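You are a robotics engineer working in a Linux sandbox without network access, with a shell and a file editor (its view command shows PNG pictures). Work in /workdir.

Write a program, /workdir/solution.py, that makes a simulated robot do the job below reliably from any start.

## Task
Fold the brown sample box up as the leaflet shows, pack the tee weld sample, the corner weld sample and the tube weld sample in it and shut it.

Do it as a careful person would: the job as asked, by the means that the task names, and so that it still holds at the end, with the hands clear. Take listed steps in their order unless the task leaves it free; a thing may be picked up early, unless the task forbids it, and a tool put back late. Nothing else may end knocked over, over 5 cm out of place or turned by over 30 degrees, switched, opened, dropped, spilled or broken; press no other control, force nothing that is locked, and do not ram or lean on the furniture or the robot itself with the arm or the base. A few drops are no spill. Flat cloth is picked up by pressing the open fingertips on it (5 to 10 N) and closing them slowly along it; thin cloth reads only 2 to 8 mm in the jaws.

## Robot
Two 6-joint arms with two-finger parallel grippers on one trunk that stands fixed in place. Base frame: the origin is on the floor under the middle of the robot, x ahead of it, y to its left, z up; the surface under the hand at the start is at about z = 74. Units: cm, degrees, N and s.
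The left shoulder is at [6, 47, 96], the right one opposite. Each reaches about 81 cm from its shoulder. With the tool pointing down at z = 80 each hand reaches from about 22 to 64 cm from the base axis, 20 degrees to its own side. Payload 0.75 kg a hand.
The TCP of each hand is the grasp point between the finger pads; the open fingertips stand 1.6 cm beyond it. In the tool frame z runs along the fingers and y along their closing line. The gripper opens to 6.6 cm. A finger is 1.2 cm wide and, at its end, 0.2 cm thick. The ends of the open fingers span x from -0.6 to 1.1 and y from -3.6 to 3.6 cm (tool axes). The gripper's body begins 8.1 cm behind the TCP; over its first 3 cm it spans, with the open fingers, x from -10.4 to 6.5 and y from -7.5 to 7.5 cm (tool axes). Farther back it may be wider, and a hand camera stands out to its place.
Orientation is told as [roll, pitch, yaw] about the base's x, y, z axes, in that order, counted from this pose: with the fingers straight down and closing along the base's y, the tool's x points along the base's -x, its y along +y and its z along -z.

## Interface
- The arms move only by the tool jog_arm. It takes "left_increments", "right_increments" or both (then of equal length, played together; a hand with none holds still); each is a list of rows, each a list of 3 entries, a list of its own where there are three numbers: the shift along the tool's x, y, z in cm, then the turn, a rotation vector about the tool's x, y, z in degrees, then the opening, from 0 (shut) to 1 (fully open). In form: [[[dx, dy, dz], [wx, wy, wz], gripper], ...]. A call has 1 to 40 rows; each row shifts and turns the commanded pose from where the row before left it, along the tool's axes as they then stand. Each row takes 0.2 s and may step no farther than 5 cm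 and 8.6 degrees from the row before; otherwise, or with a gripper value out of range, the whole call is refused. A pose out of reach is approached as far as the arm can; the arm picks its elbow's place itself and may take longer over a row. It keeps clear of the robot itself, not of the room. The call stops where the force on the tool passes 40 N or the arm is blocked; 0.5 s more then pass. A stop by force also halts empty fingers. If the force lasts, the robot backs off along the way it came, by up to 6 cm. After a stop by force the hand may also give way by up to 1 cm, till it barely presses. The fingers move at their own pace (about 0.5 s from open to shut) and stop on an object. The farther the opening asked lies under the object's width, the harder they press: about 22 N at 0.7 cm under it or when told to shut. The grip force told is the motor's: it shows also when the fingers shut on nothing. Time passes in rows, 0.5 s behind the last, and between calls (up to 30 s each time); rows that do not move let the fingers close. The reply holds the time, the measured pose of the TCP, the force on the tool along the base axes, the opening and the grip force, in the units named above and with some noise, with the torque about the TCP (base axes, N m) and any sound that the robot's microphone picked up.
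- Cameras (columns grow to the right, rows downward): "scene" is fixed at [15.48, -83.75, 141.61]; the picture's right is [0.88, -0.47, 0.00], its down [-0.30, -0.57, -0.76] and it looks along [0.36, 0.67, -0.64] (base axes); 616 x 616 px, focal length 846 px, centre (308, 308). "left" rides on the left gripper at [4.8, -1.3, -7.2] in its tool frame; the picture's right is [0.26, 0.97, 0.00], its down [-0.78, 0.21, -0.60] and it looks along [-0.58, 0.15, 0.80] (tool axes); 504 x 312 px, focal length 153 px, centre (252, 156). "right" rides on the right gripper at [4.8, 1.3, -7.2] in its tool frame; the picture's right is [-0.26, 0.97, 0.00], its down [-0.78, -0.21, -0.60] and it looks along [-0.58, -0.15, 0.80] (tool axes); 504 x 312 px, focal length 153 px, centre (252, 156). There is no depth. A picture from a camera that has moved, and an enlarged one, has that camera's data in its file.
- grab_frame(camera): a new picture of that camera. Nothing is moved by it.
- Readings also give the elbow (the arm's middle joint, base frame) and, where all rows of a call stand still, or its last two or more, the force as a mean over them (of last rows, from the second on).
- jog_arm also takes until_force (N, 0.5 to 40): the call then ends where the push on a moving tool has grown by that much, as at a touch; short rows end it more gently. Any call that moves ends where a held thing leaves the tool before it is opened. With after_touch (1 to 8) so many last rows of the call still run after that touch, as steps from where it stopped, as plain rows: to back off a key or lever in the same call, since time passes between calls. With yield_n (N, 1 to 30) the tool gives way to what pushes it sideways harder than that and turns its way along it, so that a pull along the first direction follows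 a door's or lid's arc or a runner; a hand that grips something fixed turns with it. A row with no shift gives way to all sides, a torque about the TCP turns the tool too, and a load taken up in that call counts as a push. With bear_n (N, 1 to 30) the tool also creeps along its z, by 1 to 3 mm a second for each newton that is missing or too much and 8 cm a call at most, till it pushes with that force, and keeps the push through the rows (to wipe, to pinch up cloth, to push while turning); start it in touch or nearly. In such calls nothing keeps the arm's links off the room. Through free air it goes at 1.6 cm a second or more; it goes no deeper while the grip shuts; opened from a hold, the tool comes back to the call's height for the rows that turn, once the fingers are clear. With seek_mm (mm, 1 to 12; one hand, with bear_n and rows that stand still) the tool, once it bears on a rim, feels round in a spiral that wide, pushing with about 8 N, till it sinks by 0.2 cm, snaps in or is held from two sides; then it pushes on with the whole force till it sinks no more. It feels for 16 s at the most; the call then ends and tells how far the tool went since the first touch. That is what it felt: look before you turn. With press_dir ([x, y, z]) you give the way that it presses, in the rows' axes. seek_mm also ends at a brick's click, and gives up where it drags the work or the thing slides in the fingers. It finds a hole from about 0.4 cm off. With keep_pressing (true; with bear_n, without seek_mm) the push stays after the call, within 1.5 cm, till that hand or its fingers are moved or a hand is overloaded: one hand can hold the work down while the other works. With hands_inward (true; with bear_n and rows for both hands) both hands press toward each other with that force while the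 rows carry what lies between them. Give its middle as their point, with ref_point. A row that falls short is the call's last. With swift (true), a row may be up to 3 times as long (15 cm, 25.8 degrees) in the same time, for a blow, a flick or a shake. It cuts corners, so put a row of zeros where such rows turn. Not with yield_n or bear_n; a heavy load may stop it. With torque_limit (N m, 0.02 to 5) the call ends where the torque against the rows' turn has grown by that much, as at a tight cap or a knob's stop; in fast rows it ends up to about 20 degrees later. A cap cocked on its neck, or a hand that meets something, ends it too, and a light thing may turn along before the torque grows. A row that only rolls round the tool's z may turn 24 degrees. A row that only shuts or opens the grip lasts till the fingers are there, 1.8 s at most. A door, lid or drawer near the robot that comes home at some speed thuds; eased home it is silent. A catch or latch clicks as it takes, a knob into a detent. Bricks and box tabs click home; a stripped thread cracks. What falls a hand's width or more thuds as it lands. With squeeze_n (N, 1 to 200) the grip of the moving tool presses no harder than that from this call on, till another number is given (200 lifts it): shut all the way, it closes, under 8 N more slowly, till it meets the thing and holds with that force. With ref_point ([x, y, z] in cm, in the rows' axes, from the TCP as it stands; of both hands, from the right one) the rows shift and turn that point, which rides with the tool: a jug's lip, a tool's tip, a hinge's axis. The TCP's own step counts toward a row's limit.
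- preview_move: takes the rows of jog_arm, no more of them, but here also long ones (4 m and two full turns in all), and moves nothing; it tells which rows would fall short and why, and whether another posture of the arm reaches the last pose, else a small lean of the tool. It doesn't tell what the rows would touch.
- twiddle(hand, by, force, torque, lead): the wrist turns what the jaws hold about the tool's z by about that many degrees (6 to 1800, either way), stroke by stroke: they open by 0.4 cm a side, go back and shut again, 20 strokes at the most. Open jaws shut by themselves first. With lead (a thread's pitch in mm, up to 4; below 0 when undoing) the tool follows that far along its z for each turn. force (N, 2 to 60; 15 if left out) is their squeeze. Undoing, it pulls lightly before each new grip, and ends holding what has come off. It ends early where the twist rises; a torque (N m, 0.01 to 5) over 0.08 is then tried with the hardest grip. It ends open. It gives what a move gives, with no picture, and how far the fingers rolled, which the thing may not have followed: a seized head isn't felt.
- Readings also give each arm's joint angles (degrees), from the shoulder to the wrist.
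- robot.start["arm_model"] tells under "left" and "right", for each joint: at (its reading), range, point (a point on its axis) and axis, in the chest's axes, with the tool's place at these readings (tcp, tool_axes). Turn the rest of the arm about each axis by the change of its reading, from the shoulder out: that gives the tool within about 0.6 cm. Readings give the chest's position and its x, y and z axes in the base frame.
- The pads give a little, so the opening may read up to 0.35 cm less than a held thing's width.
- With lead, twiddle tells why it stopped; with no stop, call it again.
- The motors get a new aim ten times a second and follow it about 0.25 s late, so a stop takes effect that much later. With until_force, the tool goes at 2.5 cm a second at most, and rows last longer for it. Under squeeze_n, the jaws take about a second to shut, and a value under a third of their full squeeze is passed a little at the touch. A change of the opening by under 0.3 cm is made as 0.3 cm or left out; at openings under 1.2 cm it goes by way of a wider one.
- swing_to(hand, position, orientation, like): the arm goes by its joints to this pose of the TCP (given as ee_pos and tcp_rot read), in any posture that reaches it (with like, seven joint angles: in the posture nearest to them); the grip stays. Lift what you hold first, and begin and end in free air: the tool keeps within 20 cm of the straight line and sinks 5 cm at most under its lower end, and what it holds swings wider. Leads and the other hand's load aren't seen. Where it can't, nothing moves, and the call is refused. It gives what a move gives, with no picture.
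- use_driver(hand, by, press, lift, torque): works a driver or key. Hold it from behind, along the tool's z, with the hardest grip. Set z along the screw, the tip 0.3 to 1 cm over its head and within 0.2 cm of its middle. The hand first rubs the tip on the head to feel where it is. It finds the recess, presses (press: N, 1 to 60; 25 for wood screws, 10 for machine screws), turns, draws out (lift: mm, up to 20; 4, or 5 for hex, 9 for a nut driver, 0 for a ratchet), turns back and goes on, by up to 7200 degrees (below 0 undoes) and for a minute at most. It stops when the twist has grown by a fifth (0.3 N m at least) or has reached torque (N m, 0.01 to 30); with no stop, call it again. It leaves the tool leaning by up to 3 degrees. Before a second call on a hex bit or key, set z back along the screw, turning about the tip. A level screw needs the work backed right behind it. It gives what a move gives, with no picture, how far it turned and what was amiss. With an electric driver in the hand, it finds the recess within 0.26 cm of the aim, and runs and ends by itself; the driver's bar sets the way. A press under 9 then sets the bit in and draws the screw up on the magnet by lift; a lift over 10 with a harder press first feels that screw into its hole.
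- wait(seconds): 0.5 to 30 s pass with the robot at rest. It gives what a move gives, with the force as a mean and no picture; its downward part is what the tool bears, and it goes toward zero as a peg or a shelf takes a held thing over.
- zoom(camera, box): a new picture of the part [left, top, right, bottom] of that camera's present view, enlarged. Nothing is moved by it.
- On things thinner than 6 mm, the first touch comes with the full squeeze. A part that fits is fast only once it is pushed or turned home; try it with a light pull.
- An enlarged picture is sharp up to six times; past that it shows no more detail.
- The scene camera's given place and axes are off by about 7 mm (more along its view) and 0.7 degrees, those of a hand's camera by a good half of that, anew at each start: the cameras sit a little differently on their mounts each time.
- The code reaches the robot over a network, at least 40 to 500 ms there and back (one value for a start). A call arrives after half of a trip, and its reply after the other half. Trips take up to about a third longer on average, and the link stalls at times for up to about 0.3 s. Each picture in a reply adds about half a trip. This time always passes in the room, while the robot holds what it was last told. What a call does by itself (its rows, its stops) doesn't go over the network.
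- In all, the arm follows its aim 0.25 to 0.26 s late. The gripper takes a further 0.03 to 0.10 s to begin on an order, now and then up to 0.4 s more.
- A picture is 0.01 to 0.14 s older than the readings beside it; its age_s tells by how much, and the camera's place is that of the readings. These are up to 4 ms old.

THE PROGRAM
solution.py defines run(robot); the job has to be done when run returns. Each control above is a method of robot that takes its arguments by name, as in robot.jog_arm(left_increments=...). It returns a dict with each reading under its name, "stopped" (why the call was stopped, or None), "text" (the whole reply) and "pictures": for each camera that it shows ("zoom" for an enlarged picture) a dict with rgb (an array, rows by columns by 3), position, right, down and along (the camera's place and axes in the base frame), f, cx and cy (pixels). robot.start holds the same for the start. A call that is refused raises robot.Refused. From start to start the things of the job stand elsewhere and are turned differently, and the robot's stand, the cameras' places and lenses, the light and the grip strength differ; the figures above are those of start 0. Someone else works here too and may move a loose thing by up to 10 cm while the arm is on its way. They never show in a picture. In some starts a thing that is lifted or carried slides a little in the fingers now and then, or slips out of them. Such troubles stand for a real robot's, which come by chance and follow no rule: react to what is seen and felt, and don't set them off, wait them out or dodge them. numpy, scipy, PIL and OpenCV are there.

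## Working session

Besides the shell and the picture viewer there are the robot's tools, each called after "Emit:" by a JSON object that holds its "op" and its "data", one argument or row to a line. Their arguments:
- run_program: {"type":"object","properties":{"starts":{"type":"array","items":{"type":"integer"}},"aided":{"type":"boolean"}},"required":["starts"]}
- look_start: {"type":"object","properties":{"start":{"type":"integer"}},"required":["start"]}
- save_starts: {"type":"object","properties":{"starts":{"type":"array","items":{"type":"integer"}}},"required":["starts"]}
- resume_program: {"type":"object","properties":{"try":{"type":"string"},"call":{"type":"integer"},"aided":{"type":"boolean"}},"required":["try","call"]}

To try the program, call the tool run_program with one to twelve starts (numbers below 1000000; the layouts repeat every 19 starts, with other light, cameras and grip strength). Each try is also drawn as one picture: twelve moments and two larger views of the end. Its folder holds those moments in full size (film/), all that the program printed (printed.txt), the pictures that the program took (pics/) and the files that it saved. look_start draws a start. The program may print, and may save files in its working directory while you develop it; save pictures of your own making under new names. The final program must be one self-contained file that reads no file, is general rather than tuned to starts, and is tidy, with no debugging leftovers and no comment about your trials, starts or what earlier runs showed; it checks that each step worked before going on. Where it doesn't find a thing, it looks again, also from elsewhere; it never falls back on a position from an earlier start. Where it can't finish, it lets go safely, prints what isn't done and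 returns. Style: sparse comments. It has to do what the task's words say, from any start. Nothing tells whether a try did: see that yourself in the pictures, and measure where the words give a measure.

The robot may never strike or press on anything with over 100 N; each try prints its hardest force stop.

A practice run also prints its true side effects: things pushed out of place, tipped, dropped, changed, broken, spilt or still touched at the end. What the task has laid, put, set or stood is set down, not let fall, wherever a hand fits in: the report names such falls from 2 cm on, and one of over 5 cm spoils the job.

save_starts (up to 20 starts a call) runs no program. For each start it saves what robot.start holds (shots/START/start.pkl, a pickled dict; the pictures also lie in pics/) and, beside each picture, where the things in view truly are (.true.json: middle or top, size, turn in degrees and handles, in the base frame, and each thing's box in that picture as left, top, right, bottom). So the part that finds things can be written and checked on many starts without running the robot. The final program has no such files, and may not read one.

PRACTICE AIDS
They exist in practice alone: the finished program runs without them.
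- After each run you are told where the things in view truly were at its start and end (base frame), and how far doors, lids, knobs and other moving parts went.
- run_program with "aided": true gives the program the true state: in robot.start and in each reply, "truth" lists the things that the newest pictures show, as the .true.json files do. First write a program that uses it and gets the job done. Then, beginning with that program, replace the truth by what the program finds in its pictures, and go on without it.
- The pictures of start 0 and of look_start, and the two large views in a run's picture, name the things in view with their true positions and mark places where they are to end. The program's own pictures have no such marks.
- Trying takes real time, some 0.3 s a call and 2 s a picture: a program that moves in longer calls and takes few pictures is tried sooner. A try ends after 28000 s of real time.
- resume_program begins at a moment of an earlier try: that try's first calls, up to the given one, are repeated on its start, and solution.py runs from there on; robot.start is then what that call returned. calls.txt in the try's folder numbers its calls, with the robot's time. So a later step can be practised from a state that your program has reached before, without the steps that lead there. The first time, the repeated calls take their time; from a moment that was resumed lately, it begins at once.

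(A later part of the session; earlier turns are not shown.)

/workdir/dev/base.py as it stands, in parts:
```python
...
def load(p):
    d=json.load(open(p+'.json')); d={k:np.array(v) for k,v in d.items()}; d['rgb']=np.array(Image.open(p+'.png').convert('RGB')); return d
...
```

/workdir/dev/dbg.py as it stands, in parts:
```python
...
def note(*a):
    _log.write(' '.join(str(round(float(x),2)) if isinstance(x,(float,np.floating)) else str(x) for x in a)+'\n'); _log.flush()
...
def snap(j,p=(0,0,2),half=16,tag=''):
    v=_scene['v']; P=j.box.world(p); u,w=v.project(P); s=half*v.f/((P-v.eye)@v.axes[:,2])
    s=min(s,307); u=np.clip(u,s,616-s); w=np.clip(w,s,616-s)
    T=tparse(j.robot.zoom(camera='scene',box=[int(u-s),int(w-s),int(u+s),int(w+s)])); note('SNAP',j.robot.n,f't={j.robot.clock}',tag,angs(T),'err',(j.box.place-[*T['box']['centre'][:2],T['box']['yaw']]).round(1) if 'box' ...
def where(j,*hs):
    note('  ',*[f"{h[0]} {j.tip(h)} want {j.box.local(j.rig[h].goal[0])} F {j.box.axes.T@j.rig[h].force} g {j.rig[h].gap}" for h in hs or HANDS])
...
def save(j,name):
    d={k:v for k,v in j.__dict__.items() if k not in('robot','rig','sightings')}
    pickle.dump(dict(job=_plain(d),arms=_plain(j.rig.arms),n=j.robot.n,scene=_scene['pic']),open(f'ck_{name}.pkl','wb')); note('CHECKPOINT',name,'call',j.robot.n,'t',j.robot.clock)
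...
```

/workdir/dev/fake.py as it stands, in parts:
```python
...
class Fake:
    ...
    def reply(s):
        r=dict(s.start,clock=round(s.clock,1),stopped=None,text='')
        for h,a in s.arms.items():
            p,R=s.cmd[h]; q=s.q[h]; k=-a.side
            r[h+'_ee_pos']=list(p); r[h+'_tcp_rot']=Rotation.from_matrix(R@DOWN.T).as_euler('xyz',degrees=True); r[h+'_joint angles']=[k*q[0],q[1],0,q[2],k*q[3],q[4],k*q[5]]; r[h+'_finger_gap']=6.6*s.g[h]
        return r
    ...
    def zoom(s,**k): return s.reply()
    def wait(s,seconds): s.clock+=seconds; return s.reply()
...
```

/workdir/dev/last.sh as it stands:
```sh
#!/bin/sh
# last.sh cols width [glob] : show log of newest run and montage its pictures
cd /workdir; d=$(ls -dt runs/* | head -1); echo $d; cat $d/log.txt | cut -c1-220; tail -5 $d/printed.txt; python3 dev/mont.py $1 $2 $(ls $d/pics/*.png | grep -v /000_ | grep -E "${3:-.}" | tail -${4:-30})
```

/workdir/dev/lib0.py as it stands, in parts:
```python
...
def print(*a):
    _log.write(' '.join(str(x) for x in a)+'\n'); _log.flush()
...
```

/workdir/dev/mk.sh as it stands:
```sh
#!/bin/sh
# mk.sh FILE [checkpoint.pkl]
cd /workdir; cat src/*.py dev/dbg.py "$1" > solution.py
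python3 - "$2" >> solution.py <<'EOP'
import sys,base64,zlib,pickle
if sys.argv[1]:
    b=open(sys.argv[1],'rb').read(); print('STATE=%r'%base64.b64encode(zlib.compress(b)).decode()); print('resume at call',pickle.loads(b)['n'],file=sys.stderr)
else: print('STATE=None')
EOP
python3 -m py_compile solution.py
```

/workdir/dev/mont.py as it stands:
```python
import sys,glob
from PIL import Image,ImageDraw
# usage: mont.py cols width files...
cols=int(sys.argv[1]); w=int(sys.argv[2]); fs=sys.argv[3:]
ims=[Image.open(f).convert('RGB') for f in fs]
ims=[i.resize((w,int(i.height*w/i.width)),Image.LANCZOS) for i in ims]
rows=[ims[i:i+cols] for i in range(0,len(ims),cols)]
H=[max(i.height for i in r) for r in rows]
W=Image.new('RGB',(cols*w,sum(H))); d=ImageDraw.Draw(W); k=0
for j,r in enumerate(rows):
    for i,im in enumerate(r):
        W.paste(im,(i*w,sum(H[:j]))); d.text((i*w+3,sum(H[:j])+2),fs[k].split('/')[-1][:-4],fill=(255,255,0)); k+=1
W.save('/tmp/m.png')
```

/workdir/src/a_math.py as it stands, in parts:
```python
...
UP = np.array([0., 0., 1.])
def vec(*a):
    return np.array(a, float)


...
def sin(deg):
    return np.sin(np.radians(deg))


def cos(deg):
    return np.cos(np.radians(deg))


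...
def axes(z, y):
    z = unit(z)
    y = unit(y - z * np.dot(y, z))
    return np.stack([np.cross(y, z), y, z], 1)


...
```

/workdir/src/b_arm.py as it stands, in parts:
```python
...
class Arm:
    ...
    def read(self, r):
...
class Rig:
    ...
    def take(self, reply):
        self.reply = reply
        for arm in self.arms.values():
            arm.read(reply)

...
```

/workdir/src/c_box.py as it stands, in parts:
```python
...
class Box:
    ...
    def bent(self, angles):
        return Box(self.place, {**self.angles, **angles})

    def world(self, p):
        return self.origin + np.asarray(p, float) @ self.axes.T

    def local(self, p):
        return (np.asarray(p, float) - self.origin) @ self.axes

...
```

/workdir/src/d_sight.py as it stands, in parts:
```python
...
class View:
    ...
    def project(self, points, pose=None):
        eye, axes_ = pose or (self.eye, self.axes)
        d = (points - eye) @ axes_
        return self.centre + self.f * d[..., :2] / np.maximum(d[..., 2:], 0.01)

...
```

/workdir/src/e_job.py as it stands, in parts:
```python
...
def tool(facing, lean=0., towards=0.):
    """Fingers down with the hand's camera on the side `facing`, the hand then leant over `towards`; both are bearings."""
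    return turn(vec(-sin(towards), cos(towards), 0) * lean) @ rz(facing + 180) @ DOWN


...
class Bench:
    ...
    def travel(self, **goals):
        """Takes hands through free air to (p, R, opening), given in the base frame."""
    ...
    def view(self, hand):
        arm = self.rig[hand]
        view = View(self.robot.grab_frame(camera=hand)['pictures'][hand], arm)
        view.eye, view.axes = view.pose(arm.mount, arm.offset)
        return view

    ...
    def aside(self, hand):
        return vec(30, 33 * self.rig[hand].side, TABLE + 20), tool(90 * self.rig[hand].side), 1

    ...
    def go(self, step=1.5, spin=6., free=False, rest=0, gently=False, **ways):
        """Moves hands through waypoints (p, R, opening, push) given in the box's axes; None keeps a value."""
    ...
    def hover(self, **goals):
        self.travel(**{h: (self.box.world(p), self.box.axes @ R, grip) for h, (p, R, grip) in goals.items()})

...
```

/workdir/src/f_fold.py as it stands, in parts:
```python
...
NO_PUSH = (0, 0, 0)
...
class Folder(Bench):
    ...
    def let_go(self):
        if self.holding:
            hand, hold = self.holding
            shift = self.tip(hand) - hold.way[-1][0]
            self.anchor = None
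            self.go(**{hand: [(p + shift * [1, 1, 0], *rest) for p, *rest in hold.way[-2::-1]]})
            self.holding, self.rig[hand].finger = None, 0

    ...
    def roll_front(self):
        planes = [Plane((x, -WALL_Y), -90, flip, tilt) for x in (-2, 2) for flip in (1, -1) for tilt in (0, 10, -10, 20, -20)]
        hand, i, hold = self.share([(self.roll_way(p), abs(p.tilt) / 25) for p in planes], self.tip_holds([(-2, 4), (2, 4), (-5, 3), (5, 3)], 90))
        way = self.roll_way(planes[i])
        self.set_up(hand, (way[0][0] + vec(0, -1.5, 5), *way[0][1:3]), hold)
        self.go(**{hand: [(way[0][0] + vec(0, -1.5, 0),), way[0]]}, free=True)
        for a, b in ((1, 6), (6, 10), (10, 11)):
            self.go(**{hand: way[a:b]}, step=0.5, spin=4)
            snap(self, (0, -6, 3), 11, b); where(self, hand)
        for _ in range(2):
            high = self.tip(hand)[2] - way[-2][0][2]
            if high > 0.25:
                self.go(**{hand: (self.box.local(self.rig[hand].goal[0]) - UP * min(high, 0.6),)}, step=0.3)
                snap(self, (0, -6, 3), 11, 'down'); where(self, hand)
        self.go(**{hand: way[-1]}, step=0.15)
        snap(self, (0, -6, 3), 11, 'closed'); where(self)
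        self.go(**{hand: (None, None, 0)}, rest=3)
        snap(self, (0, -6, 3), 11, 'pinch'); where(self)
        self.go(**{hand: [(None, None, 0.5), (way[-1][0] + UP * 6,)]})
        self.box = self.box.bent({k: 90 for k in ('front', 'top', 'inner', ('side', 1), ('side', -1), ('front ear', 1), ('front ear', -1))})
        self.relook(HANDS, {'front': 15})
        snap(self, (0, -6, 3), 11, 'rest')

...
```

View /tmp/m.png

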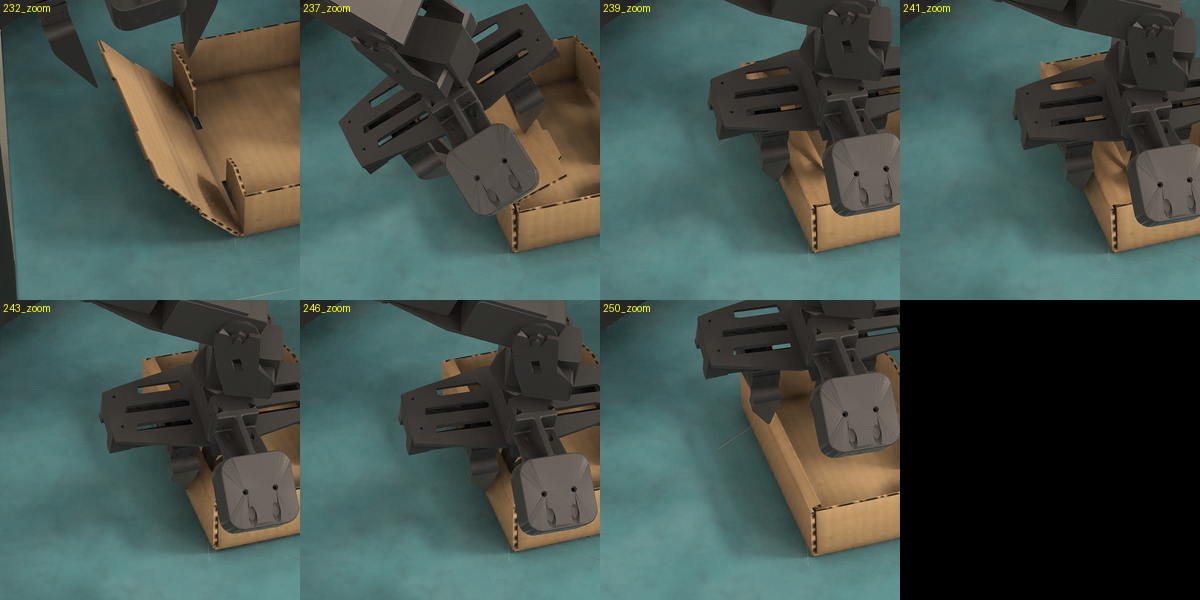

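```bash
cd /workdir && cp -r runs/054_start8/ck_rolled.pkl /tmp/ && tail -22 runs/054_start8/calls.txt | cut -c1-200
cat > dev/f3.py <<'EOF'
@guard
def run(j):
    h='right'; arm=j.rig[h]
    R=j.box.axes.T@arm.goal[1]
    j.go(right=(vec(2,-5.3,7),R,0),free=True)
    snap(j,(0,-5,2),10,'before')
    for z in (4.6,4.0,3.6,3.2):
        j.go(right=(vec(2,-5.3,z),R,0),step=0.25,rest=1)
        note(j.rig.reply['text'][-300:].replace('\n',' | '))
        snap(j,(0,-5,2),10,z); where(j,'right')
    j.go(right=(vec(2,-5.3,9),R,0))
    snap(j,(0,-5,2),10,'after'); save(j,'pressed')
EOF
dev/mk.sh dev/f3.py runs/054_start8/ck_rolled.pkl
```

```text
189 311.5 s zoom
190 314.2 s jog_arm
191 314.3 s grab_frame
192 314.5 s grab_frame
193 314.9 s zoom
194 316.9 s jog_arm
195 317.1 s grab_frame
196 318.8 s jog_arm
197 324.1 s jog_arm
198 324.2 s zoom
199 326.5 s jog_arm
200 326.6 s zoom
201 327.8 s jog_arm
202 328.0 s zoom
203 329.9 s jog_arm
204 330.0 s zoom
205 331.5 s jog_arm
206 331.6 s zoom
207 333.5 s jog_arm
208 333.6 s grab_frame
209 333.8 s grab_frame
210 334.1 s zoomresume at call 210
```

Emit:
{"op": "resume_program", "data": {
  "try": "054_start8",
  "call": 210,
  "aided": true
}}

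```text
start 8: the program ran to its end; ended at 344 s after 12 calls; force stops 0; side effects: lab box is still touched; picture: runs/055_start8/film.png
truly, at the start (base frame, cm): brown sample box middle [36.2, -3.8, 74.1], turned -35.0 degrees; tee weld sample middle [39.6, 24.8, 75.0], turned -35.0 degrees; brown sample box inside top [36.3, -3.6, 74.3], turned -35.0 degrees; corner weld sample middle [23.7, 20.0, 75.0], turned 99.0 degrees; tube weld sample middle [62.7, -18.0, 75.0], turned 59.0 degrees; brown sample box right front ear middle [40.7, -16.5, 74.1], turned to -0.0 degrees (shut 90.0, open 0.0); brown sample box right side middle [45.2, -10.2, 74.1], turned to 0.0 degrees (shut 90.0, open 0.0); brown sample box wall top middle [30.4, -11.8, 74.1], turned to -0.0 degrees (shut 90.0, open 0.0); brown sample box front wall middle [31.7, -10.0, 74.1], turned to -0.0 degrees (shut 90.0, open 0.0); brown sample box inner wall middle [29.1, -13.7, 74.1], turned to -0.0 degrees (shut 90.0, open 0.0); brown sample box right back ear middle [49.6, -4.0, 74.1], turned to 0.0 degrees (shut 90.0, open 0.0); brown sample box left lid wing middle [36.6, 14.3, 74.1], turned to 0.0 degrees (shut 90.0, open 0.0); brown sample box left back ear middle [31.5, 8.8, 74.1], turned to 0.0 degrees (shut 90.0, open 0.0); brown sample box back wall middle [40.6, 2.5, 74.1], turned to -0.0 degrees (shut 90.0, open 0.0); brown sample box left front ear middle [22.6, -3.7, 74.1], turned to -0.0 degrees (shut 90.0, open 0.0); brown sample box left side middle [27.1, 2.7, 74.1], turned to 0.0 degrees (shut 90.0, open 0.0)
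truly, at the end (base frame, cm): brown sample box middle [41.8, 0.6, 74.1], turned -36.0 degrees; tee weld sample middle [39.6, 24.8, 75.0], turned -35.0 degrees; brown sample box inside top [41.9, 0.8, 74.3], turned -36.0 degrees; tube weld sample middle [62.7, -18.0, 75.0], turned 59.0 degrees; brown sample box back wall middle [46.3, 6.8, 74.2], turned to 1.0 degrees (shut 90.0, open 0.0); brown sample box right back ear middle [50.4, 0.8, 76.0], turned to 92.2 degrees (shut 90.0, open 0.0); brown sample box inner wall middle [38.2, -4.3, 78.3], turned to 61.9 degrees (shut 90.0, open 0.0); brown sample box wall top middle [37.0, -5.8, 77.5], turned to 53.7 degrees (shut 90.0, open 0.0); brown sample box right side middle [49.1, -4.7, 76.1], turned to 91.2 degrees (shut 90.0, open 0.0); brown sample box left back ear middle [39.5, 9.4, 76.2], turned to 80.9 degrees (shut 90.0, open 0.0); brown sample box front wall middle [37.7, -4.9, 75.7], turned to 50.9 degrees (shut 90.0, open 0.0); brown sample box right front ear middle [44.0, -7.6, 76.0], turned to 89.5 degrees (shut 90.0, open 0.0); brown sample box lid middle [50.5, 12.5, 74.3], turned to -0.2 degrees (shut 90.0, open 0.0); brown sample box left side middle [34.3, 6.1, 76.1], turned to 87.7 degrees (shut 90.0, open 0.0); brown sample box right lid wing middle [58.8, 6.7, 74.3], turned to 0.2 degrees (shut 90.0, open 0.0); brown sample box left lid wing middle [42.5, 18.7, 74.3], turned to 0.4 degrees (shut 90.0, open 0.0)
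truly, parts that move: brown sample box right front ear turns from 90 (shut) to 0 (open) degrees: -0 at the start, -0 to 96.9 on the way, 89.5 at the end; brown sample box right side turns from 90 (shut) to 0 (open) degrees: 0 at the start, 0 to 92 on the way, 91.2 at the end; brown sample box wall top turns from 90 (shut) to 0 (open) degrees: -0 at the start, -0 to 98.7 on the way, 53.7 at the end; brown sample box front wall turns from 90 (shut) to 0 (open) degrees: -0 at the start, -0 to 90.5 on the way, 50.9 at the end; brown sample box inner wall turns from 90 (shut) to 0 (open) degrees: -0 at the start, -0 to 110.5 on the way, 61.9 at the end; brown sample box right back ear turns from 90 (shut) to 0 (open) degrees: 0 at the start, 0 to 92.3 on the way, 92.2 at the end; brown sample box left lid wing turns from 90 (shut) to 0 (open) degrees: 0 at the start, 0 to 0.4 on the way, 0.4 at the end; brown sample box left back ear turns from 90 (shut) to 0 (open) degrees: 0 at the start, 0 to 80.9 on the way, 80.9 at the end
```

```bash
cd /workdir && dev/last.sh 3 400 zoom 6
```

```text
runs/055_start8
SNAP 212 t=335.1 before ls=88 rs=91 lfe=90 rfe=90 lbe=81 rbe=92 fw=90 wt=70 iw=107 bw=1 box=[41.8, 0.6]-36 err [-0.5 -0.2 -1. ]
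0 | right_grip_force: 26.1 | right_joint angles: [43.4, 54.4, 0.0, 54.6, 22.0, 77.4, 76.9] | right_elbow: [26.31, -27.9, 108.61] | right joints allow a turn about the tool's z of: [90.0, -250.0] | chest position: [-0.04,
SNAP 214 t=338.1 4.6 ls=88 rs=91 lfe=90 rfe=90 lbe=81 rbe=92 fw=90 wt=70 iw=107 bw=1 box=[41.8, 0.6]-36 err [-0.5 -0.2 -1. ]
   r [ 1.65 -5.04  4.71] want [ 2.  -5.3  4.6] F [-0.22 -0.04  3.8 ] g 0.0
.0 | right_grip_force: 25.7 | right_joint angles: [43.4, 54.6, 0.0, 54.7, 21.9, 76.6, 77.1] | right_elbow: [26.3, -27.81, 108.52] | right joints allow a turn about the tool's z of: [90.0, -250.0] | chest position: [-0.05
SNAP 216 t=339.7 4.0 ls=88 rs=91 lfe=90 rfe=90 lbe=81 rbe=92 fw=90 wt=70 iw=107 bw=1 box=[41.8, 0.6]-36 err [-0.5 -0.2 -1. ]
   r [ 1.72 -4.87  4.43] want [ 2.  -5.3  4. ] F [-0.09  2.44  6.5 ] g 0.0
 0.0 | right_grip_force: 25.5 | right_joint angles: [43.3, 54.7, 0.0, 54.7, 22.1, 76.5, 76.8] | right_elbow: [26.3, -27.9, 108.5] | right joints allow a turn about the tool's z of: [90.0, -250.0] | chest position: [-0.05
SNAP 218 t=341.1 3.6 ls=88 rs=91 lfe=90 rfe=90 lbe=81 rbe=92 fw=90 wt=70 iw=107 bw=1 box=[41.8, 0.6]-36 err [-0.5 -0.2 -1. ]
   r [ 1.73 -4.88  4.39] want [ 2.01 -5.31  3.6 ] F [ 1.62  5.48 10.9 ] g 0.0
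_gap: 0.0 | right_grip_force: 25.6 | right_joint angles: [43.3, 55.1, 0.0, 54.8, 22.3, 75.3, 76.7] | right_elbow: [26.41, -27.8, 108.3] | right joints allow a turn about the tool's z of: [90.0, -250.0] | chest position: 
SNAP 220 t=342.6 3.2 ls=88 rs=91 lfe=89 rfe=90 lbe=81 rbe=92 fw=86 wt=68 iw=76 bw=1 box=[41.8, 0.6]-36 err [-0.5 -0.2 -1. ]
   r [ 1.79 -4.57  3.9 ] want [ 1.99 -5.29  3.2 ] F [0.21 2.04 7.4 ] g 0.0
SNAP 222 t=344.2 after ls=88 rs=91 lfe=88 rfe=90 lbe=81 rbe=92 fw=51 wt=54 iw=62 bw=1 box=[41.8, 0.6]-36 err [-0.5 -0.2 -1. ]
CHECKPOINT pressed call 222 t 344.2
```

View /tmp/m.png

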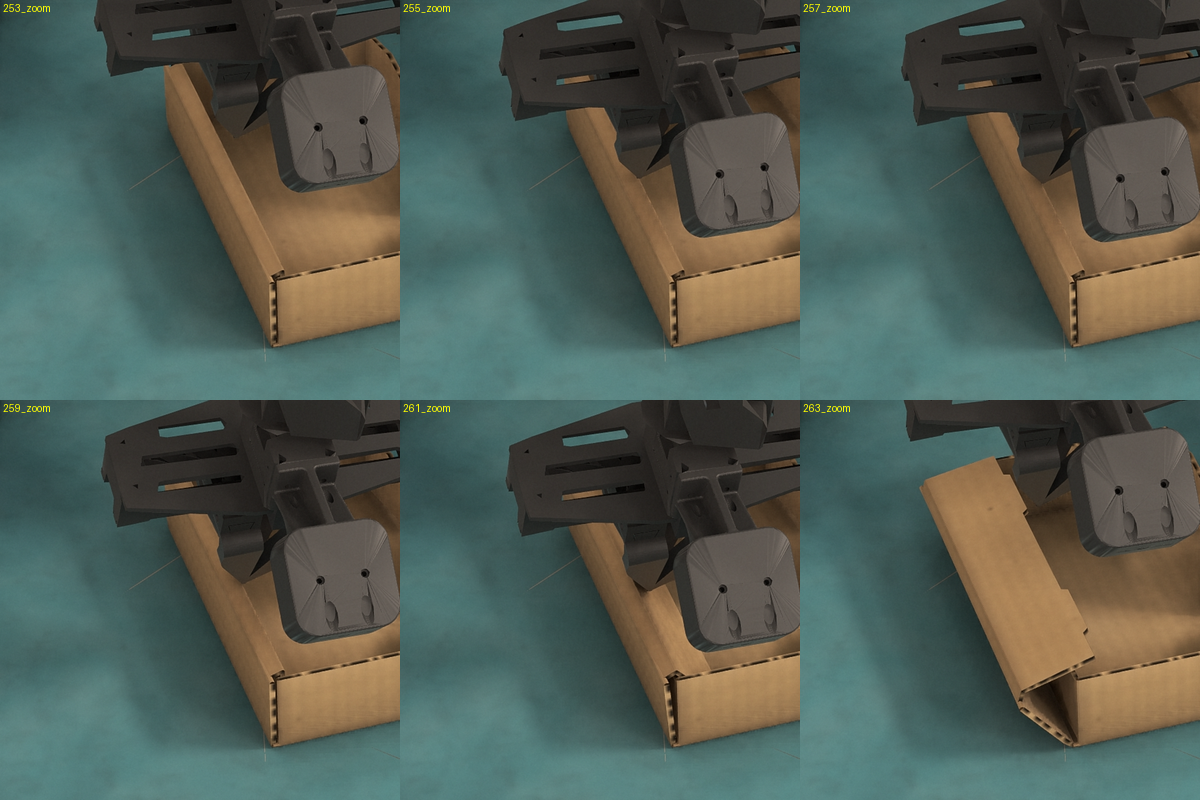

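```bash
cd /workdir && ls runs/054_start8/pics | tail -12; python3 - <<'EOF'
import json,glob
f=sorted(glob.glob('shots/8/pics/*scene*.true.json')+glob.glob('shots/8/*scene*.true.json')+glob.glob('pics/*scene*.true.json'))
print(f[:3])
d=json.load(open(f[0])); d=d['things'] if isinstance(d,dict) else d
for x in d: print({k:v for k,v in x.items() if k not in('box','pixels')})
EOF
```

```text
241_zoom.json
241_zoom.png
243_zoom.json
243_zoom.png
246_zoom.json
246_zoom.png
248_left.json
248_left.png
249_right.json
249_right.png
250_zoom.json
250_zoom.png
['shots/8/pics/000_scene.true.json']
{'name': 'brown sample box', 'centre': [36.2, -3.8, 74.1], 'size': [18.3, 11.3, 0.3], 'yaw': -35.0, 'tilt': 0, 'foot_top_z': [74.0, 74.3]}
{'name': 'tee weld sample', 'centre': [39.6, 24.8, 75.0], 'size': [6.0, 4.0, 2.0], 'yaw': -35.0, 'tilt': 0, 'foot_top_z': [74.0, 76.0]}
{'name': 'brown sample box inside', 'top': [36.3, -3.6, 74.3], 'size': [15.6, 7.6], 'yaw': -35.0}
{'name': 'corner weld sample', 'centre': [23.7, 20.0, 75.0], 'size': [6.0, 3.2, 2.0], 'yaw': 99.0, 'tilt': 0, 'foot_top_z': [74.0, 76.0]}
{'name': 'tube weld sample', 'centre': [62.7, -18.0, 75.0], 'size': [4.0, 4.0, 2.0], 'yaw': 59.0, 'tilt': 0, 'foot_top_z': [74.0, 76.0]}
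{'name': 'brown sample box right front ear', 'centre': [40.7, -16.5, 74.1], 'handles': [[39.3, -17.7, 74.1]], 'moves': 'turns', 'axis': [-0.82, 0.58, 0.0], 'pivot': [42.2, -14.6, 74.1], 'now': -0.0, 'shut_open': [90.0, 0.0]}
{'name': 'brown sample box right side', 'centre': [45.2, -10.2, 74.1], 'moves': 'turns', 'axis': [-0.58, -0.82, 0.0], 'pivot': [43.6, -9.1, 74.1], 'now': 0.0, 'shut_open': [90.0, 0.0]}
{'name': 'brown sample box wall top', 'centre': [30.4, -11.8, 74.1], 'moves': 'turns', 'axis': [-0.82, 0.58, 0.0], 'pivot': [30.6, -11.6, 74.1], 'now': -0.0, 'shut_open': [90.0, 0.0]}
{'name': 'brown sample box front wall', 'centre': [31.7, -10.0, 74.1], 'moves': 'turns', 'axis': [-0.82, 0.58, 0.0], 'pivot': [32.9, -8.4, 74.1], 'now': -0.0, 'shut_open': [90.0, 0.0]}
{'name': 'brown sample box inner wall', 'centre': [29.1, -13.7, 74.1], 'handles': [[28.5, -14.6, 74.1]], 'moves': 'turns', 'axis': [-0.82, 0.58, 0.0], 'pivot': [30.2, -12.1, 74.1], 'now': -0.0, 'shut_open': [90.0, 0.0]}
{'name': 'brown sample box right back ear', 'centre': [49.6, -4.0, 74.1], 'handles': [[50.2, -2.5, 74.1]], 'moves': 'turns', 'axis': [0.82, -0.58, 0.0], 'pivot': [48.4, -5.9, 74.1], 'now': 0.0, 'shut_open': [90.0, 0.0]}
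{'name': 'brown sample box left lid wing', 'centre': [36.6, 14.3, 74.1], 'handles': [[36.4, 15.5, 74.1]], 'moves': 'turns', 'axis': [0.58, 0.82, 0.0], 'pivot': [37.6, 13.3, 74.1], 'now': 0.0, 'shut_open': [90.0, 0.0]}
{'name': 'brown sample box left back ear', 'centre': [31.5, 8.8, 74.1], 'handles': [[33.1, 9.7, 74.1]], 'moves': 'turns', 'axis': [0.82, -0.58, 0.0], 'pivot': [30.1, 7.0, 74.1], 'now': 0.0, 'shut_open': [90.0, 0.0]}
{'name': 'brown sample box back wall', 'centre': [40.6, 2.5, 74.1], 'moves': 'turns', 'axis': [0.82, -0.58, 0.0], 'pivot': [39.4, 0.8, 74.1], 'now': -0.0, 'shut_open': [90.0, 0.0]}
{'name': 'brown sample box left front ear', 'centre': [22.6, -3.7, 74.1], 'handles': [[22.2, -5.6, 74.1]], 'moves': 'turns', 'axis': [-0.82, 0.58, 0.0], 'pivot': [24.0, -1.6, 74.1], 'now': -0.0, 'shut_open': [90.0, 0.0]}
{'name': 'brown sample box left side', 'centre': [27.1, 2.7, 74.1], 'moves': 'turns', 'axis': [0.58, 0.82, 0.0], 'pivot': [28.7, 1.5, 74.1], 'now': 0.0, 'shut_open': [90.0, 0.0]}
```

```bash
cd /workdir && python3 - <<'EOF'
from PIL import Image
a=Image.open('runs/054_start8/pics/248_left.png').resize((1008,624),Image.LANCZOS)
b=Image.open('runs/054_start8/pics/249_right.png').resize((1008,624),Image.LANCZOS)
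m=Image.new('RGB',(1008,1248)); m.paste(a,(0,0)); m.paste(b,(0,624)); m.save('/tmp/m.png')
EOF
```

```text
(no output)
```

View /tmp/m.png

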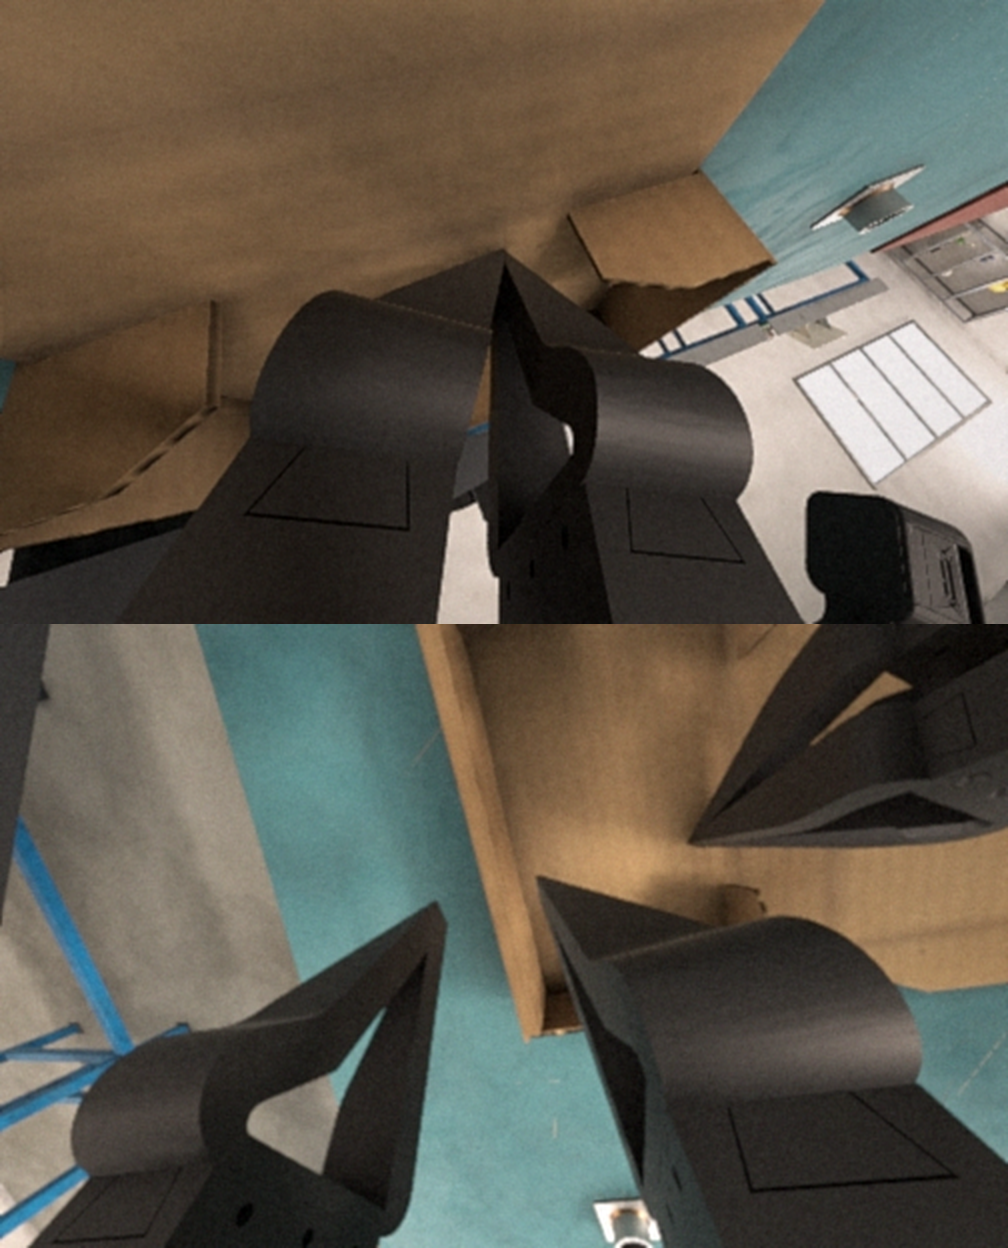

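```bash
cd /workdir && cat > dev/f3.py <<'EOF'
def peek(j,h,p,half):
    v=j.view(h); u,w=v.project(j.box.world(p)); 
    u=np.clip(u,half*1.6,504-half*1.6); w=np.clip(w,half,312-half)
    j.robot.zoom(camera=h,box=[int(u-half*1.6),int(w-half),int(u+half*1.6),int(w+half)])
@guard
def run(j):
    j.let_go()
    j.travel(right=j.aside('right'))
    for x in (-5,5):
        j.hover(left=(vec(x*.5,-1,4.5),tool(90,0,90),1))
        peek(j,'left',(x,-5,0.5),35)
    j.hover(left=(vec(0,0,4),tool(90,25,90),1))
    peek(j,'left',(-5,-5,0.5),35)
    peek(j,'left',(5,-5,0.5),35)
    snap(j,(8,-5,2),4,'after'); save(j,'seen')
EOF
dev/mk.sh dev/f3.py runs/054_start8/ck_rolled.pkl
```

```text
resume at call 210
```

Emit:
{"op": "resume_program", "data": {
  "try": "054_start8",
  "call": 210,
  "aided": true
}}

```text
start 8: the program ran to its end; ended at 342 s after 6 calls; force stops 0; side effects: none; picture: runs/056_start8/film.png
truly, at the start (base frame, cm): brown sample box middle [36.2, -3.8, 74.1], turned -35.0 degrees; tee weld sample middle [39.6, 24.8, 75.0], turned -35.0 degrees; brown sample box inside top [36.3, -3.6, 74.3], turned -35.0 degrees; corner weld sample middle [23.7, 20.0, 75.0], turned 99.0 degrees; tube weld sample middle [62.7, -18.0, 75.0], turned 59.0 degrees; brown sample box right front ear middle [40.7, -16.5, 74.1], turned to -0.0 degrees (shut 90.0, open 0.0); brown sample box right side middle [45.2, -10.2, 74.1], turned to 0.0 degrees (shut 90.0, open 0.0); brown sample box wall top middle [30.4, -11.8, 74.1], turned to -0.0 degrees (shut 90.0, open 0.0); brown sample box front wall middle [31.7, -10.0, 74.1], turned to -0.0 degrees (shut 90.0, open 0.0); brown sample box inner wall middle [29.1, -13.7, 74.1], turned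 to -0.0 degrees (shut 90.0, open 0.0); brown sample box right back ear middle [49.6, -4.0, 74.1], turned to 0.0 degrees (shut 90.0, open 0.0); brown sample box left lid wing middle [36.6, 14.3, 74.1], turned to 0.0 degrees (shut 90.0, open 0.0); brown sample box left back ear middle [31.5, 8.8, 74.1], turned to 0.0 degrees (shut 90.0, open 0.0); brown sample box back wall middle [40.6, 2.5, 74.1], turned to -0.0 degrees (shut 90.0, open 0.0); brown sample box left front ear middle [22.6, -3.7, 74.1], turned to -0.0 degrees (shut 90.0, open 0.0); brown sample box left side middle [27.1, 2.7, 74.1], turned to 0.0 degrees (shut 90.0, open 0.0)
truly, at the end (base frame, cm): brown sample box middle [41.7, 0.7, 74.1], turned -36.0 degrees; tee weld sample middle [39.6, 24.8, 75.0], turned -35.0 degrees; brown sample box inside top [41.8, 0.9, 74.3], turned -36.0 degrees; corner weld sample middle [23.7, 20.0, 75.0], turned 99.0 degrees; tube weld sample middle [62.7, -18.0, 75.0], turned 59.0 degrees; brown sample box inner wall middle [38.0, -4.2, 78.3], turned to 61.3 degrees (shut 90.0, open 0.0); brown sample box left front ear middle [33.0, 0.4, 76.2], turned to 88.0 degrees (shut 90.0, open 0.0); brown sample box wall top middle [36.9, -5.7, 77.5], turned to 53.3 degrees (shut 90.0, open 0.0); brown sample box front wall middle [37.6, -4.8, 75.7], turned to 50.9 degrees (shut 90.0, open 0.0); brown sample box left side middle [34.2, 6.2, 76.1], turned to 87.7 degrees (shut 90.0, open 0.0); brown sample box left back ear middle [39.3, 9.5, 76.2], turned to 80.9 degrees (shut 90.0, open 0.0); brown sample box right front ear middle [43.9, -7.5, 76.0], turned to 89.4 degrees (shut 90.0, open 0.0); brown sample box back wall middle [46.2, 6.9, 74.2], turned to 0.1 degrees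 (shut 90.0, open 0.0); brown sample box right back ear middle [50.3, 0.9, 76.0], turned to 92.2 degrees (shut 90.0, open 0.0); brown sample box right side middle [49.0, -4.6, 76.1], turned to 91.2 degrees (shut 90.0, open 0.0); brown sample box lid middle [50.4, 12.6, 74.2], turned to -0.1 degrees (shut 90.0, open 0.0)
truly, parts that move: brown sample box right front ear turns from 90 (shut) to 0 (open) degrees: -0 at the start, -0 to 89.5 on the way, 89.4 at the end; brown sample box right side turns from 90 (shut) to 0 (open) degrees: 0 at the start, 0 to 91.3 on the way, 91.2 at the end; brown sample box wall top turns from 90 (shut) to 0 (open) degrees: -0 at the start, -0 to 70.1 on the way, 53.3 at the end; brown sample box front wall turns from 90 (shut) to 0 (open) degrees: -0 at the start, -0 to 89.6 on the way, 50.9 at the end; brown sample box inner wall turns from 90 (shut) to 0 (open) degrees: -0 at the start, -0 to 107.4 on the way, 61.3 at the end; brown sample box right back ear turns from 90 (shut) to 0 (open) degrees: 0 at the start, 0 to 92.2 on the way, 92.2 at the end; brown sample box left lid wing turns from 90 (shut) to 0 (open) degrees: 0 at the start, 0 to 0.4 on the way, 0.4 at the end; brown sample box left back ear turns from 90 (shut) to 0 (open) degrees: 0 at the start, 0 to 80.9 on the way, 80.9 at the end
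```

```bash
cd /workdir && dev/last.sh 2 700 zoom 5
```

```text
runs/056_start8
TROUBLE the left hand cannot reach [43. -2. 78.]
SNAP 216 t=341.1  ls=88 rs=91 lfe=88 rfe=89 lbe=81 rbe=92 fw=51 wt=53 iw=61 box=[41.7, 0.7]-36 err [-0.4 -0.3 -1. ]
   l [-2.67 -1.58  4.59] want [-2.5 -1.   4.5] F [-16.78   5.63   2.1 ] g 6.59 r [ 10.86 -33.45  20.07] want [ 11.07 -33.47  20.  ] F [1.98 8.51 1.6 ] g 6.56
```

View /tmp/m.png

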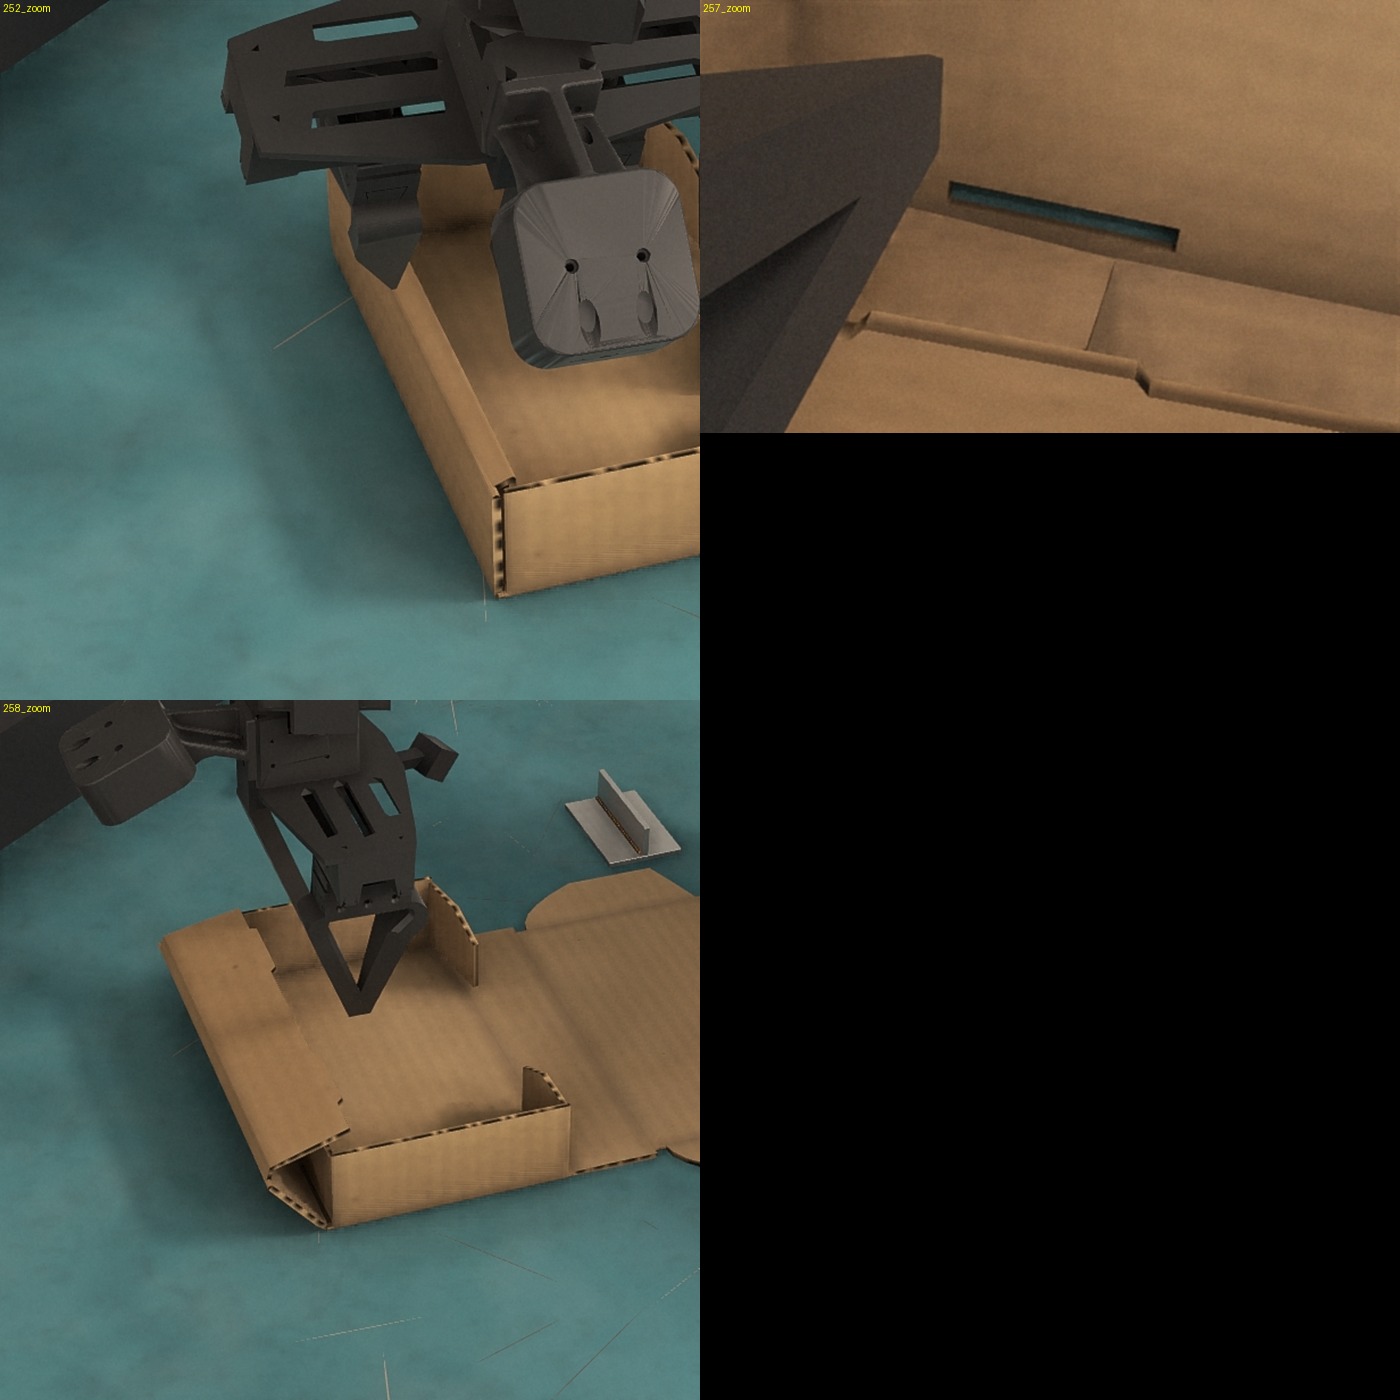

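```bash
cd /workdir && python3 - <<'EOF'
s=open('src/f_fold.py').read()
a=s.index("        self.go(**{hand: (None, None, 0)}, rest=3)")
b=s.index("        self.go(**{hand: [(None, None, 0.5), (way[-1][0] + UP * 6,)]})")
s=s[:a]+"""        save(self, 'closed')
        for force in (8, 16, 24):
            self.go(**{hand: (None, None, None, (0, 0, -force))}, rest=4)
            snap(self, (0, -6, 3), 11, force); where(self, hand)
        self.go(**{hand: (None, None, 0)}, rest=6)
        snap(self, (0, -6, 3), 11, 'pinch'); where(self, hand)
        self.go(**{hand: (None, None, None, NO_PUSH)})
"""+s[b:]
open('src/f_fold.py','w').write(s)
EOF
cat > dev/f3.py <<'EOF'
@guard
def run(j):
    if j.box.angles['front']==0: j.box=j.box.bent({'front':45})
    j.roll_front(); save(j,'rolled')
    j.rig.take(j.robot.wait(seconds=8)); snap(j,(0,-6,3),11,'later')
EOF
dev/mk.sh dev/f3.py runs/050_start8/ck_raised.pkl
```

```text
resume at call 193
```

Emit:
{"op": "resume_program", "data": {
  "try": "050_start8",
  "call": 193,
  "aided": true
}}

```text
start 8: the program ran to its end; ended at 355 s after 27 calls; force stops 0; side effects: lab box is still touched; picture: runs/057_start8/film.png
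truly, at the start (base frame, cm): brown sample box middle [36.2, -3.8, 74.1], turned -35.0 degrees; tee weld sample middle [39.6, 24.8, 75.0], turned -35.0 degrees; brown sample box inside top [36.3, -3.6, 74.3], turned -35.0 degrees; corner weld sample middle [23.7, 20.0, 75.0], turned 99.0 degrees; tube weld sample middle [62.7, -18.0, 75.0], turned 59.0 degrees; brown sample box right front ear middle [40.7, -16.5, 74.1], turned to -0.0 degrees (shut 90.0, open 0.0); brown sample box right side middle [45.2, -10.2, 74.1], turned to 0.0 degrees (shut 90.0, open 0.0); brown sample box wall top middle [30.4, -11.8, 74.1], turned to -0.0 degrees (shut 90.0, open 0.0); brown sample box front wall middle [31.7, -10.0, 74.1], turned to -0.0 degrees (shut 90.0, open 0.0); brown sample box inner wall middle [29.1, -13.7, 74.1], turned to -0.0 degrees (shut 90.0, open 0.0); brown sample box right back ear middle [49.6, -4.0, 74.1], turned to 0.0 degrees (shut 90.0, open 0.0); brown sample box left lid wing middle [36.6, 14.3, 74.1], turned to 0.0 degrees (shut 90.0, open 0.0); brown sample box left back ear middle [31.5, 8.8, 74.1], turned to 0.0 degrees (shut 90.0, open 0.0); brown sample box back wall middle [40.6, 2.5, 74.1], turned to -0.0 degrees (shut 90.0, open 0.0); brown sample box left front ear middle [22.6, -3.7, 74.1], turned to -0.0 degrees (shut 90.0, open 0.0); brown sample box left side middle [27.1, 2.7, 74.1], turned to 0.0 degrees (shut 90.0, open 0.0)
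truly, at the end (base frame, cm): brown sample box middle [41.7, 0.6, 74.1], turned -36.0 degrees; tee weld sample middle [39.6, 24.8, 75.0], turned -35.0 degrees; brown sample box inside top [41.8, 0.8, 74.3], turned -36.0 degrees; corner weld sample middle [23.7, 20.0, 75.0], turned 99.0 degrees; tube weld sample middle [62.7, -18.0, 75.0], turned 59.0 degrees; brown sample box back wall middle [46.3, 6.8, 74.2], turned to 1.0 degrees (shut 90.0, open 0.0); brown sample box inner wall middle [38.2, -4.2, 78.3], turned to 63.0 degrees (shut 90.0, open 0.0); brown sample box right back ear middle [50.4, 0.8, 76.0], turned to 92.2 degrees (shut 90.0, open 0.0); brown sample box wall top middle [37.0, -5.8, 77.5], turned to 52.9 degrees (shut 90.0, open 0.0); brown sample box right front ear middle [44.0, -7.6, 76.0], turned to 89.4 degrees (shut 90.0, open 0.0); brown sample box front wall middle [37.7, -4.9, 75.7], turned to 51.4 degrees (shut 90.0, open 0.0); brown sample box right side middle [49.1, -4.7, 76.1], turned to 91.1 degrees (shut 90.0, open 0.0); brown sample box left back ear middle [39.4, 9.4, 76.2], turned to 81.0 degrees (shut 90.0, open 0.0); brown sample box lid middle [50.5, 12.5, 74.3], turned to -0.2 degrees (shut 90.0, open 0.0); brown sample box left side middle [34.3, 6.1, 76.1], turned to 87.7 degrees (shut 90.0, open 0.0); brown sample box right lid wing middle [58.7, 6.7, 74.3], turned to 0.2 degrees (shut 90.0, open 0.0)
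truly, parts that move: brown sample box right front ear turns from 90 (shut) to 0 (open) degrees: -0 at the start, -0 to 96.1 on the way, 89.4 at the end; brown sample box right side turns from 90 (shut) to 0 (open) degrees: 0 at the start, 0 to 91.9 on the way, 91.1 at the end; brown sample box wall top turns from 90 (shut) to 0 (open) degrees: -0 at the start, -0 to 98.7 on the way, 52.9 at the end; brown sample box front wall turns from 90 (shut) to 0 (open) degrees: -0 at the start, -0 to 90.5 on the way, 51.4 at the end; brown sample box inner wall turns from 90 (shut) to 0 (open) degrees: -0 at the start, -0 to 110.3 on the way, 63 at the end; brown sample box right back ear turns from 90 (shut) to 0 (open) degrees: 0 at the start, 0 to 92.3 on the way, 92.2 at the end; brown sample box left lid wing turns from 90 (shut) to 0 (open) degrees: 0 at the start, 0 to 0 on the way, 0 at the end; brown sample box left back ear turns from 90 (shut) to 0 (open) degrees: 0 at the start, 0 to 81 on the way, 81 at the end
```

```bash
cd /workdir && dev/last.sh 4 300 zoom 4
```

```text
runs/057_start8
share right 19 margin 2.16 hold [2.   4.   0.62] [-0.32  0.56  0.77] [ 0.34  0.82 -0.45]
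relook ['right'] [ 0.09 -0.06  0.12] 79 16 {}
SNAP 198 t=324.7 6 ls=85 rs=83 lfe=94 rfe=96 lbe=81 rbe=92 fw=89 wt=63 iw=12 bw=1 box=[41.8, 0.6]-36 err [-0.2 -0.6 -0.4]
   r [ 2.25 -4.96  4.27] want [ 2.01 -5.07  3.92] F [-1.66 -8.19  6.5 ] g 4.75
SNAP 200 t=327.1 10 ls=92 rs=92 lfe=92 rfe=92 lbe=81 rbe=92 fw=89 wt=99 iw=41 bw=1 box=[41.8, 0.6]-36 err [-0.2 -0.6 -0.4]
   r [ 2.26 -4.51  1.86] want [ 2.   -4.8   1.59] F [ -2.84 -13.66   7.5 ] g 3.62
SNAP 202 t=328.4 11 ls=92 rs=92 lfe=91 rfe=91 lbe=81 rbe=92 fw=89 wt=98 iw=45 bw=1 box=[41.8, 0.6]-36 err [-0.2 -0.6 -0.4]
   r [ 2.23 -4.39  0.75] want [ 2.   -4.6   0.81] F [ -3.69 -14.03   4.8 ] g 3.62
SNAP 204 t=330.4 closed ls=88 rs=91 lfe=90 rfe=90 lbe=81 rbe=92 fw=90 wt=70 iw=110 bw=1 box=[41.8, 0.6]-36 TILT 1 err [-0.2 -0.6 -0.4]
   l [1.91 3.93 0.35] want [2.13 2.76 0.62] F [ 2.78 -2.92 24.5 ] g 0.0 r [ 2.2  -5.22  0.88] want [ 2.01 -5.36  0.82] F [ 3.73 16.67 -7.3 ] g 0.86
CHECKPOINT closed call 204 t 330.4
  go on: stopped in row 1 (right hand): the held thing left the tool;
SNAP 207 t=334.3 8 ls=88 rs=91 lfe=90 rfe=90 lbe=81 rbe=92 fw=90 wt=70 iw=107 box=[41.8, 0.6]-36 err [-0.2 -0.6 -0.4]
   r [ 2.13 -5.17  0.78] want [ 2.01 -5.35  0.82] F [ 0.54 11.22  2.3 ] g 1.13
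SNAP 209 t=336.5 16 ls=88 rs=91 lfe=90 rfe=90 lbe=81 rbe=92 fw=90 wt=70 iw=107 box=[41.8, 0.6]-36 err [-0.2 -0.6 -0.4]
   r [ 2.29 -5.16  0.36] want [ 2.   -5.35  0.82] F [-4.81 -1.06 19.8 ] g 1.16
SNAP 211 t=338.7 24 ls=88 rs=91 lfe=90 rfe=90 lbe=81 rbe=92 fw=90 wt=70 iw=107 box=[41.8, 0.6]-36 err [-0.2 -0.6 -0.4]
   r [ 2.31 -5.18  0.3 ] want [ 1.99 -5.35  0.82] F [-5.19  4.5  27.1 ] g 1.16
SNAP 213 t=340.9 pinch ls=88 rs=91 lfe=90 rfe=90 lbe=81 rbe=92 fw=90 wt=72 iw=108 box=[41.8, 0.6]-36 err [-0.2 -0.6 -0.4]
   r [ 2.34 -5.23  0.33] want [ 1.99 -5.35  0.82] F [-5.    5.76 26.6 ] g 0.92
relook ('left', 'right') [-0.21  0.08 -0.2 ] 101 3 {'front': 90}
SNAP 218 t=345.2 rest ls=88 rs=91 lfe=90 rfe=90 lbe=81 rbe=92 fw=90 wt=70 iw=108 bw=1 box=[41.7, 0.6]-36 err [-0.3 -0.5 -0.6]
CHECKPOINT rolled call 218 t 345.2
SNAP 220 t=354.5 later ls=88 rs=91 lfe=88 rfe=89 lbe=81 rbe=92 fw=51 wt=53 iw=63 bw=1 box=[41.7, 0.6]-36 err [-0.3 -0.5 -0.6]
```

```bash
cd /workdir && cat > dev/f3.py <<'EOF'
def fine(j,tag):
    T=snap(j,(0,-6,3),11,tag); a=[T[k]['now'] if k in T else np.nan for k in ('front wall','wall top','inner wall')]
    c=np.cumsum(a); L=vec(3.91,0.68,3.85); note('   ',a,'tab Y',-5.65-L@cos(c),'z',0.15+L@sin(c))
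@guard
def run(j):
    h='right'; p=j.box.local(j.rig[h].goal[0])
    j.go(right=(p+UP*1.3,None,None,NO_PUSH),step=0.3)
    fine(j,'up'); where(j,h)
    j.go(right=(None,None,0),rest=2)
    fine(j,'pinch'); where(j,h)
    for f in (10,20,30):
        j.go(right=(None,None,None,(0,0,-f)),rest=4)
        fine(j,f); where(j,h)
    j.go(right=[(None,None,None,NO_PUSH),(None,None,.5),(p+UP*6,)])
    fine(j,'off')
    j.rig.take(j.robot.wait(seconds=8)); fine(j,'later')
EOF
dev/mk.sh dev/f3.py runs/057_start8/ck_closed.pkl
```

```text
resume at call 204
```

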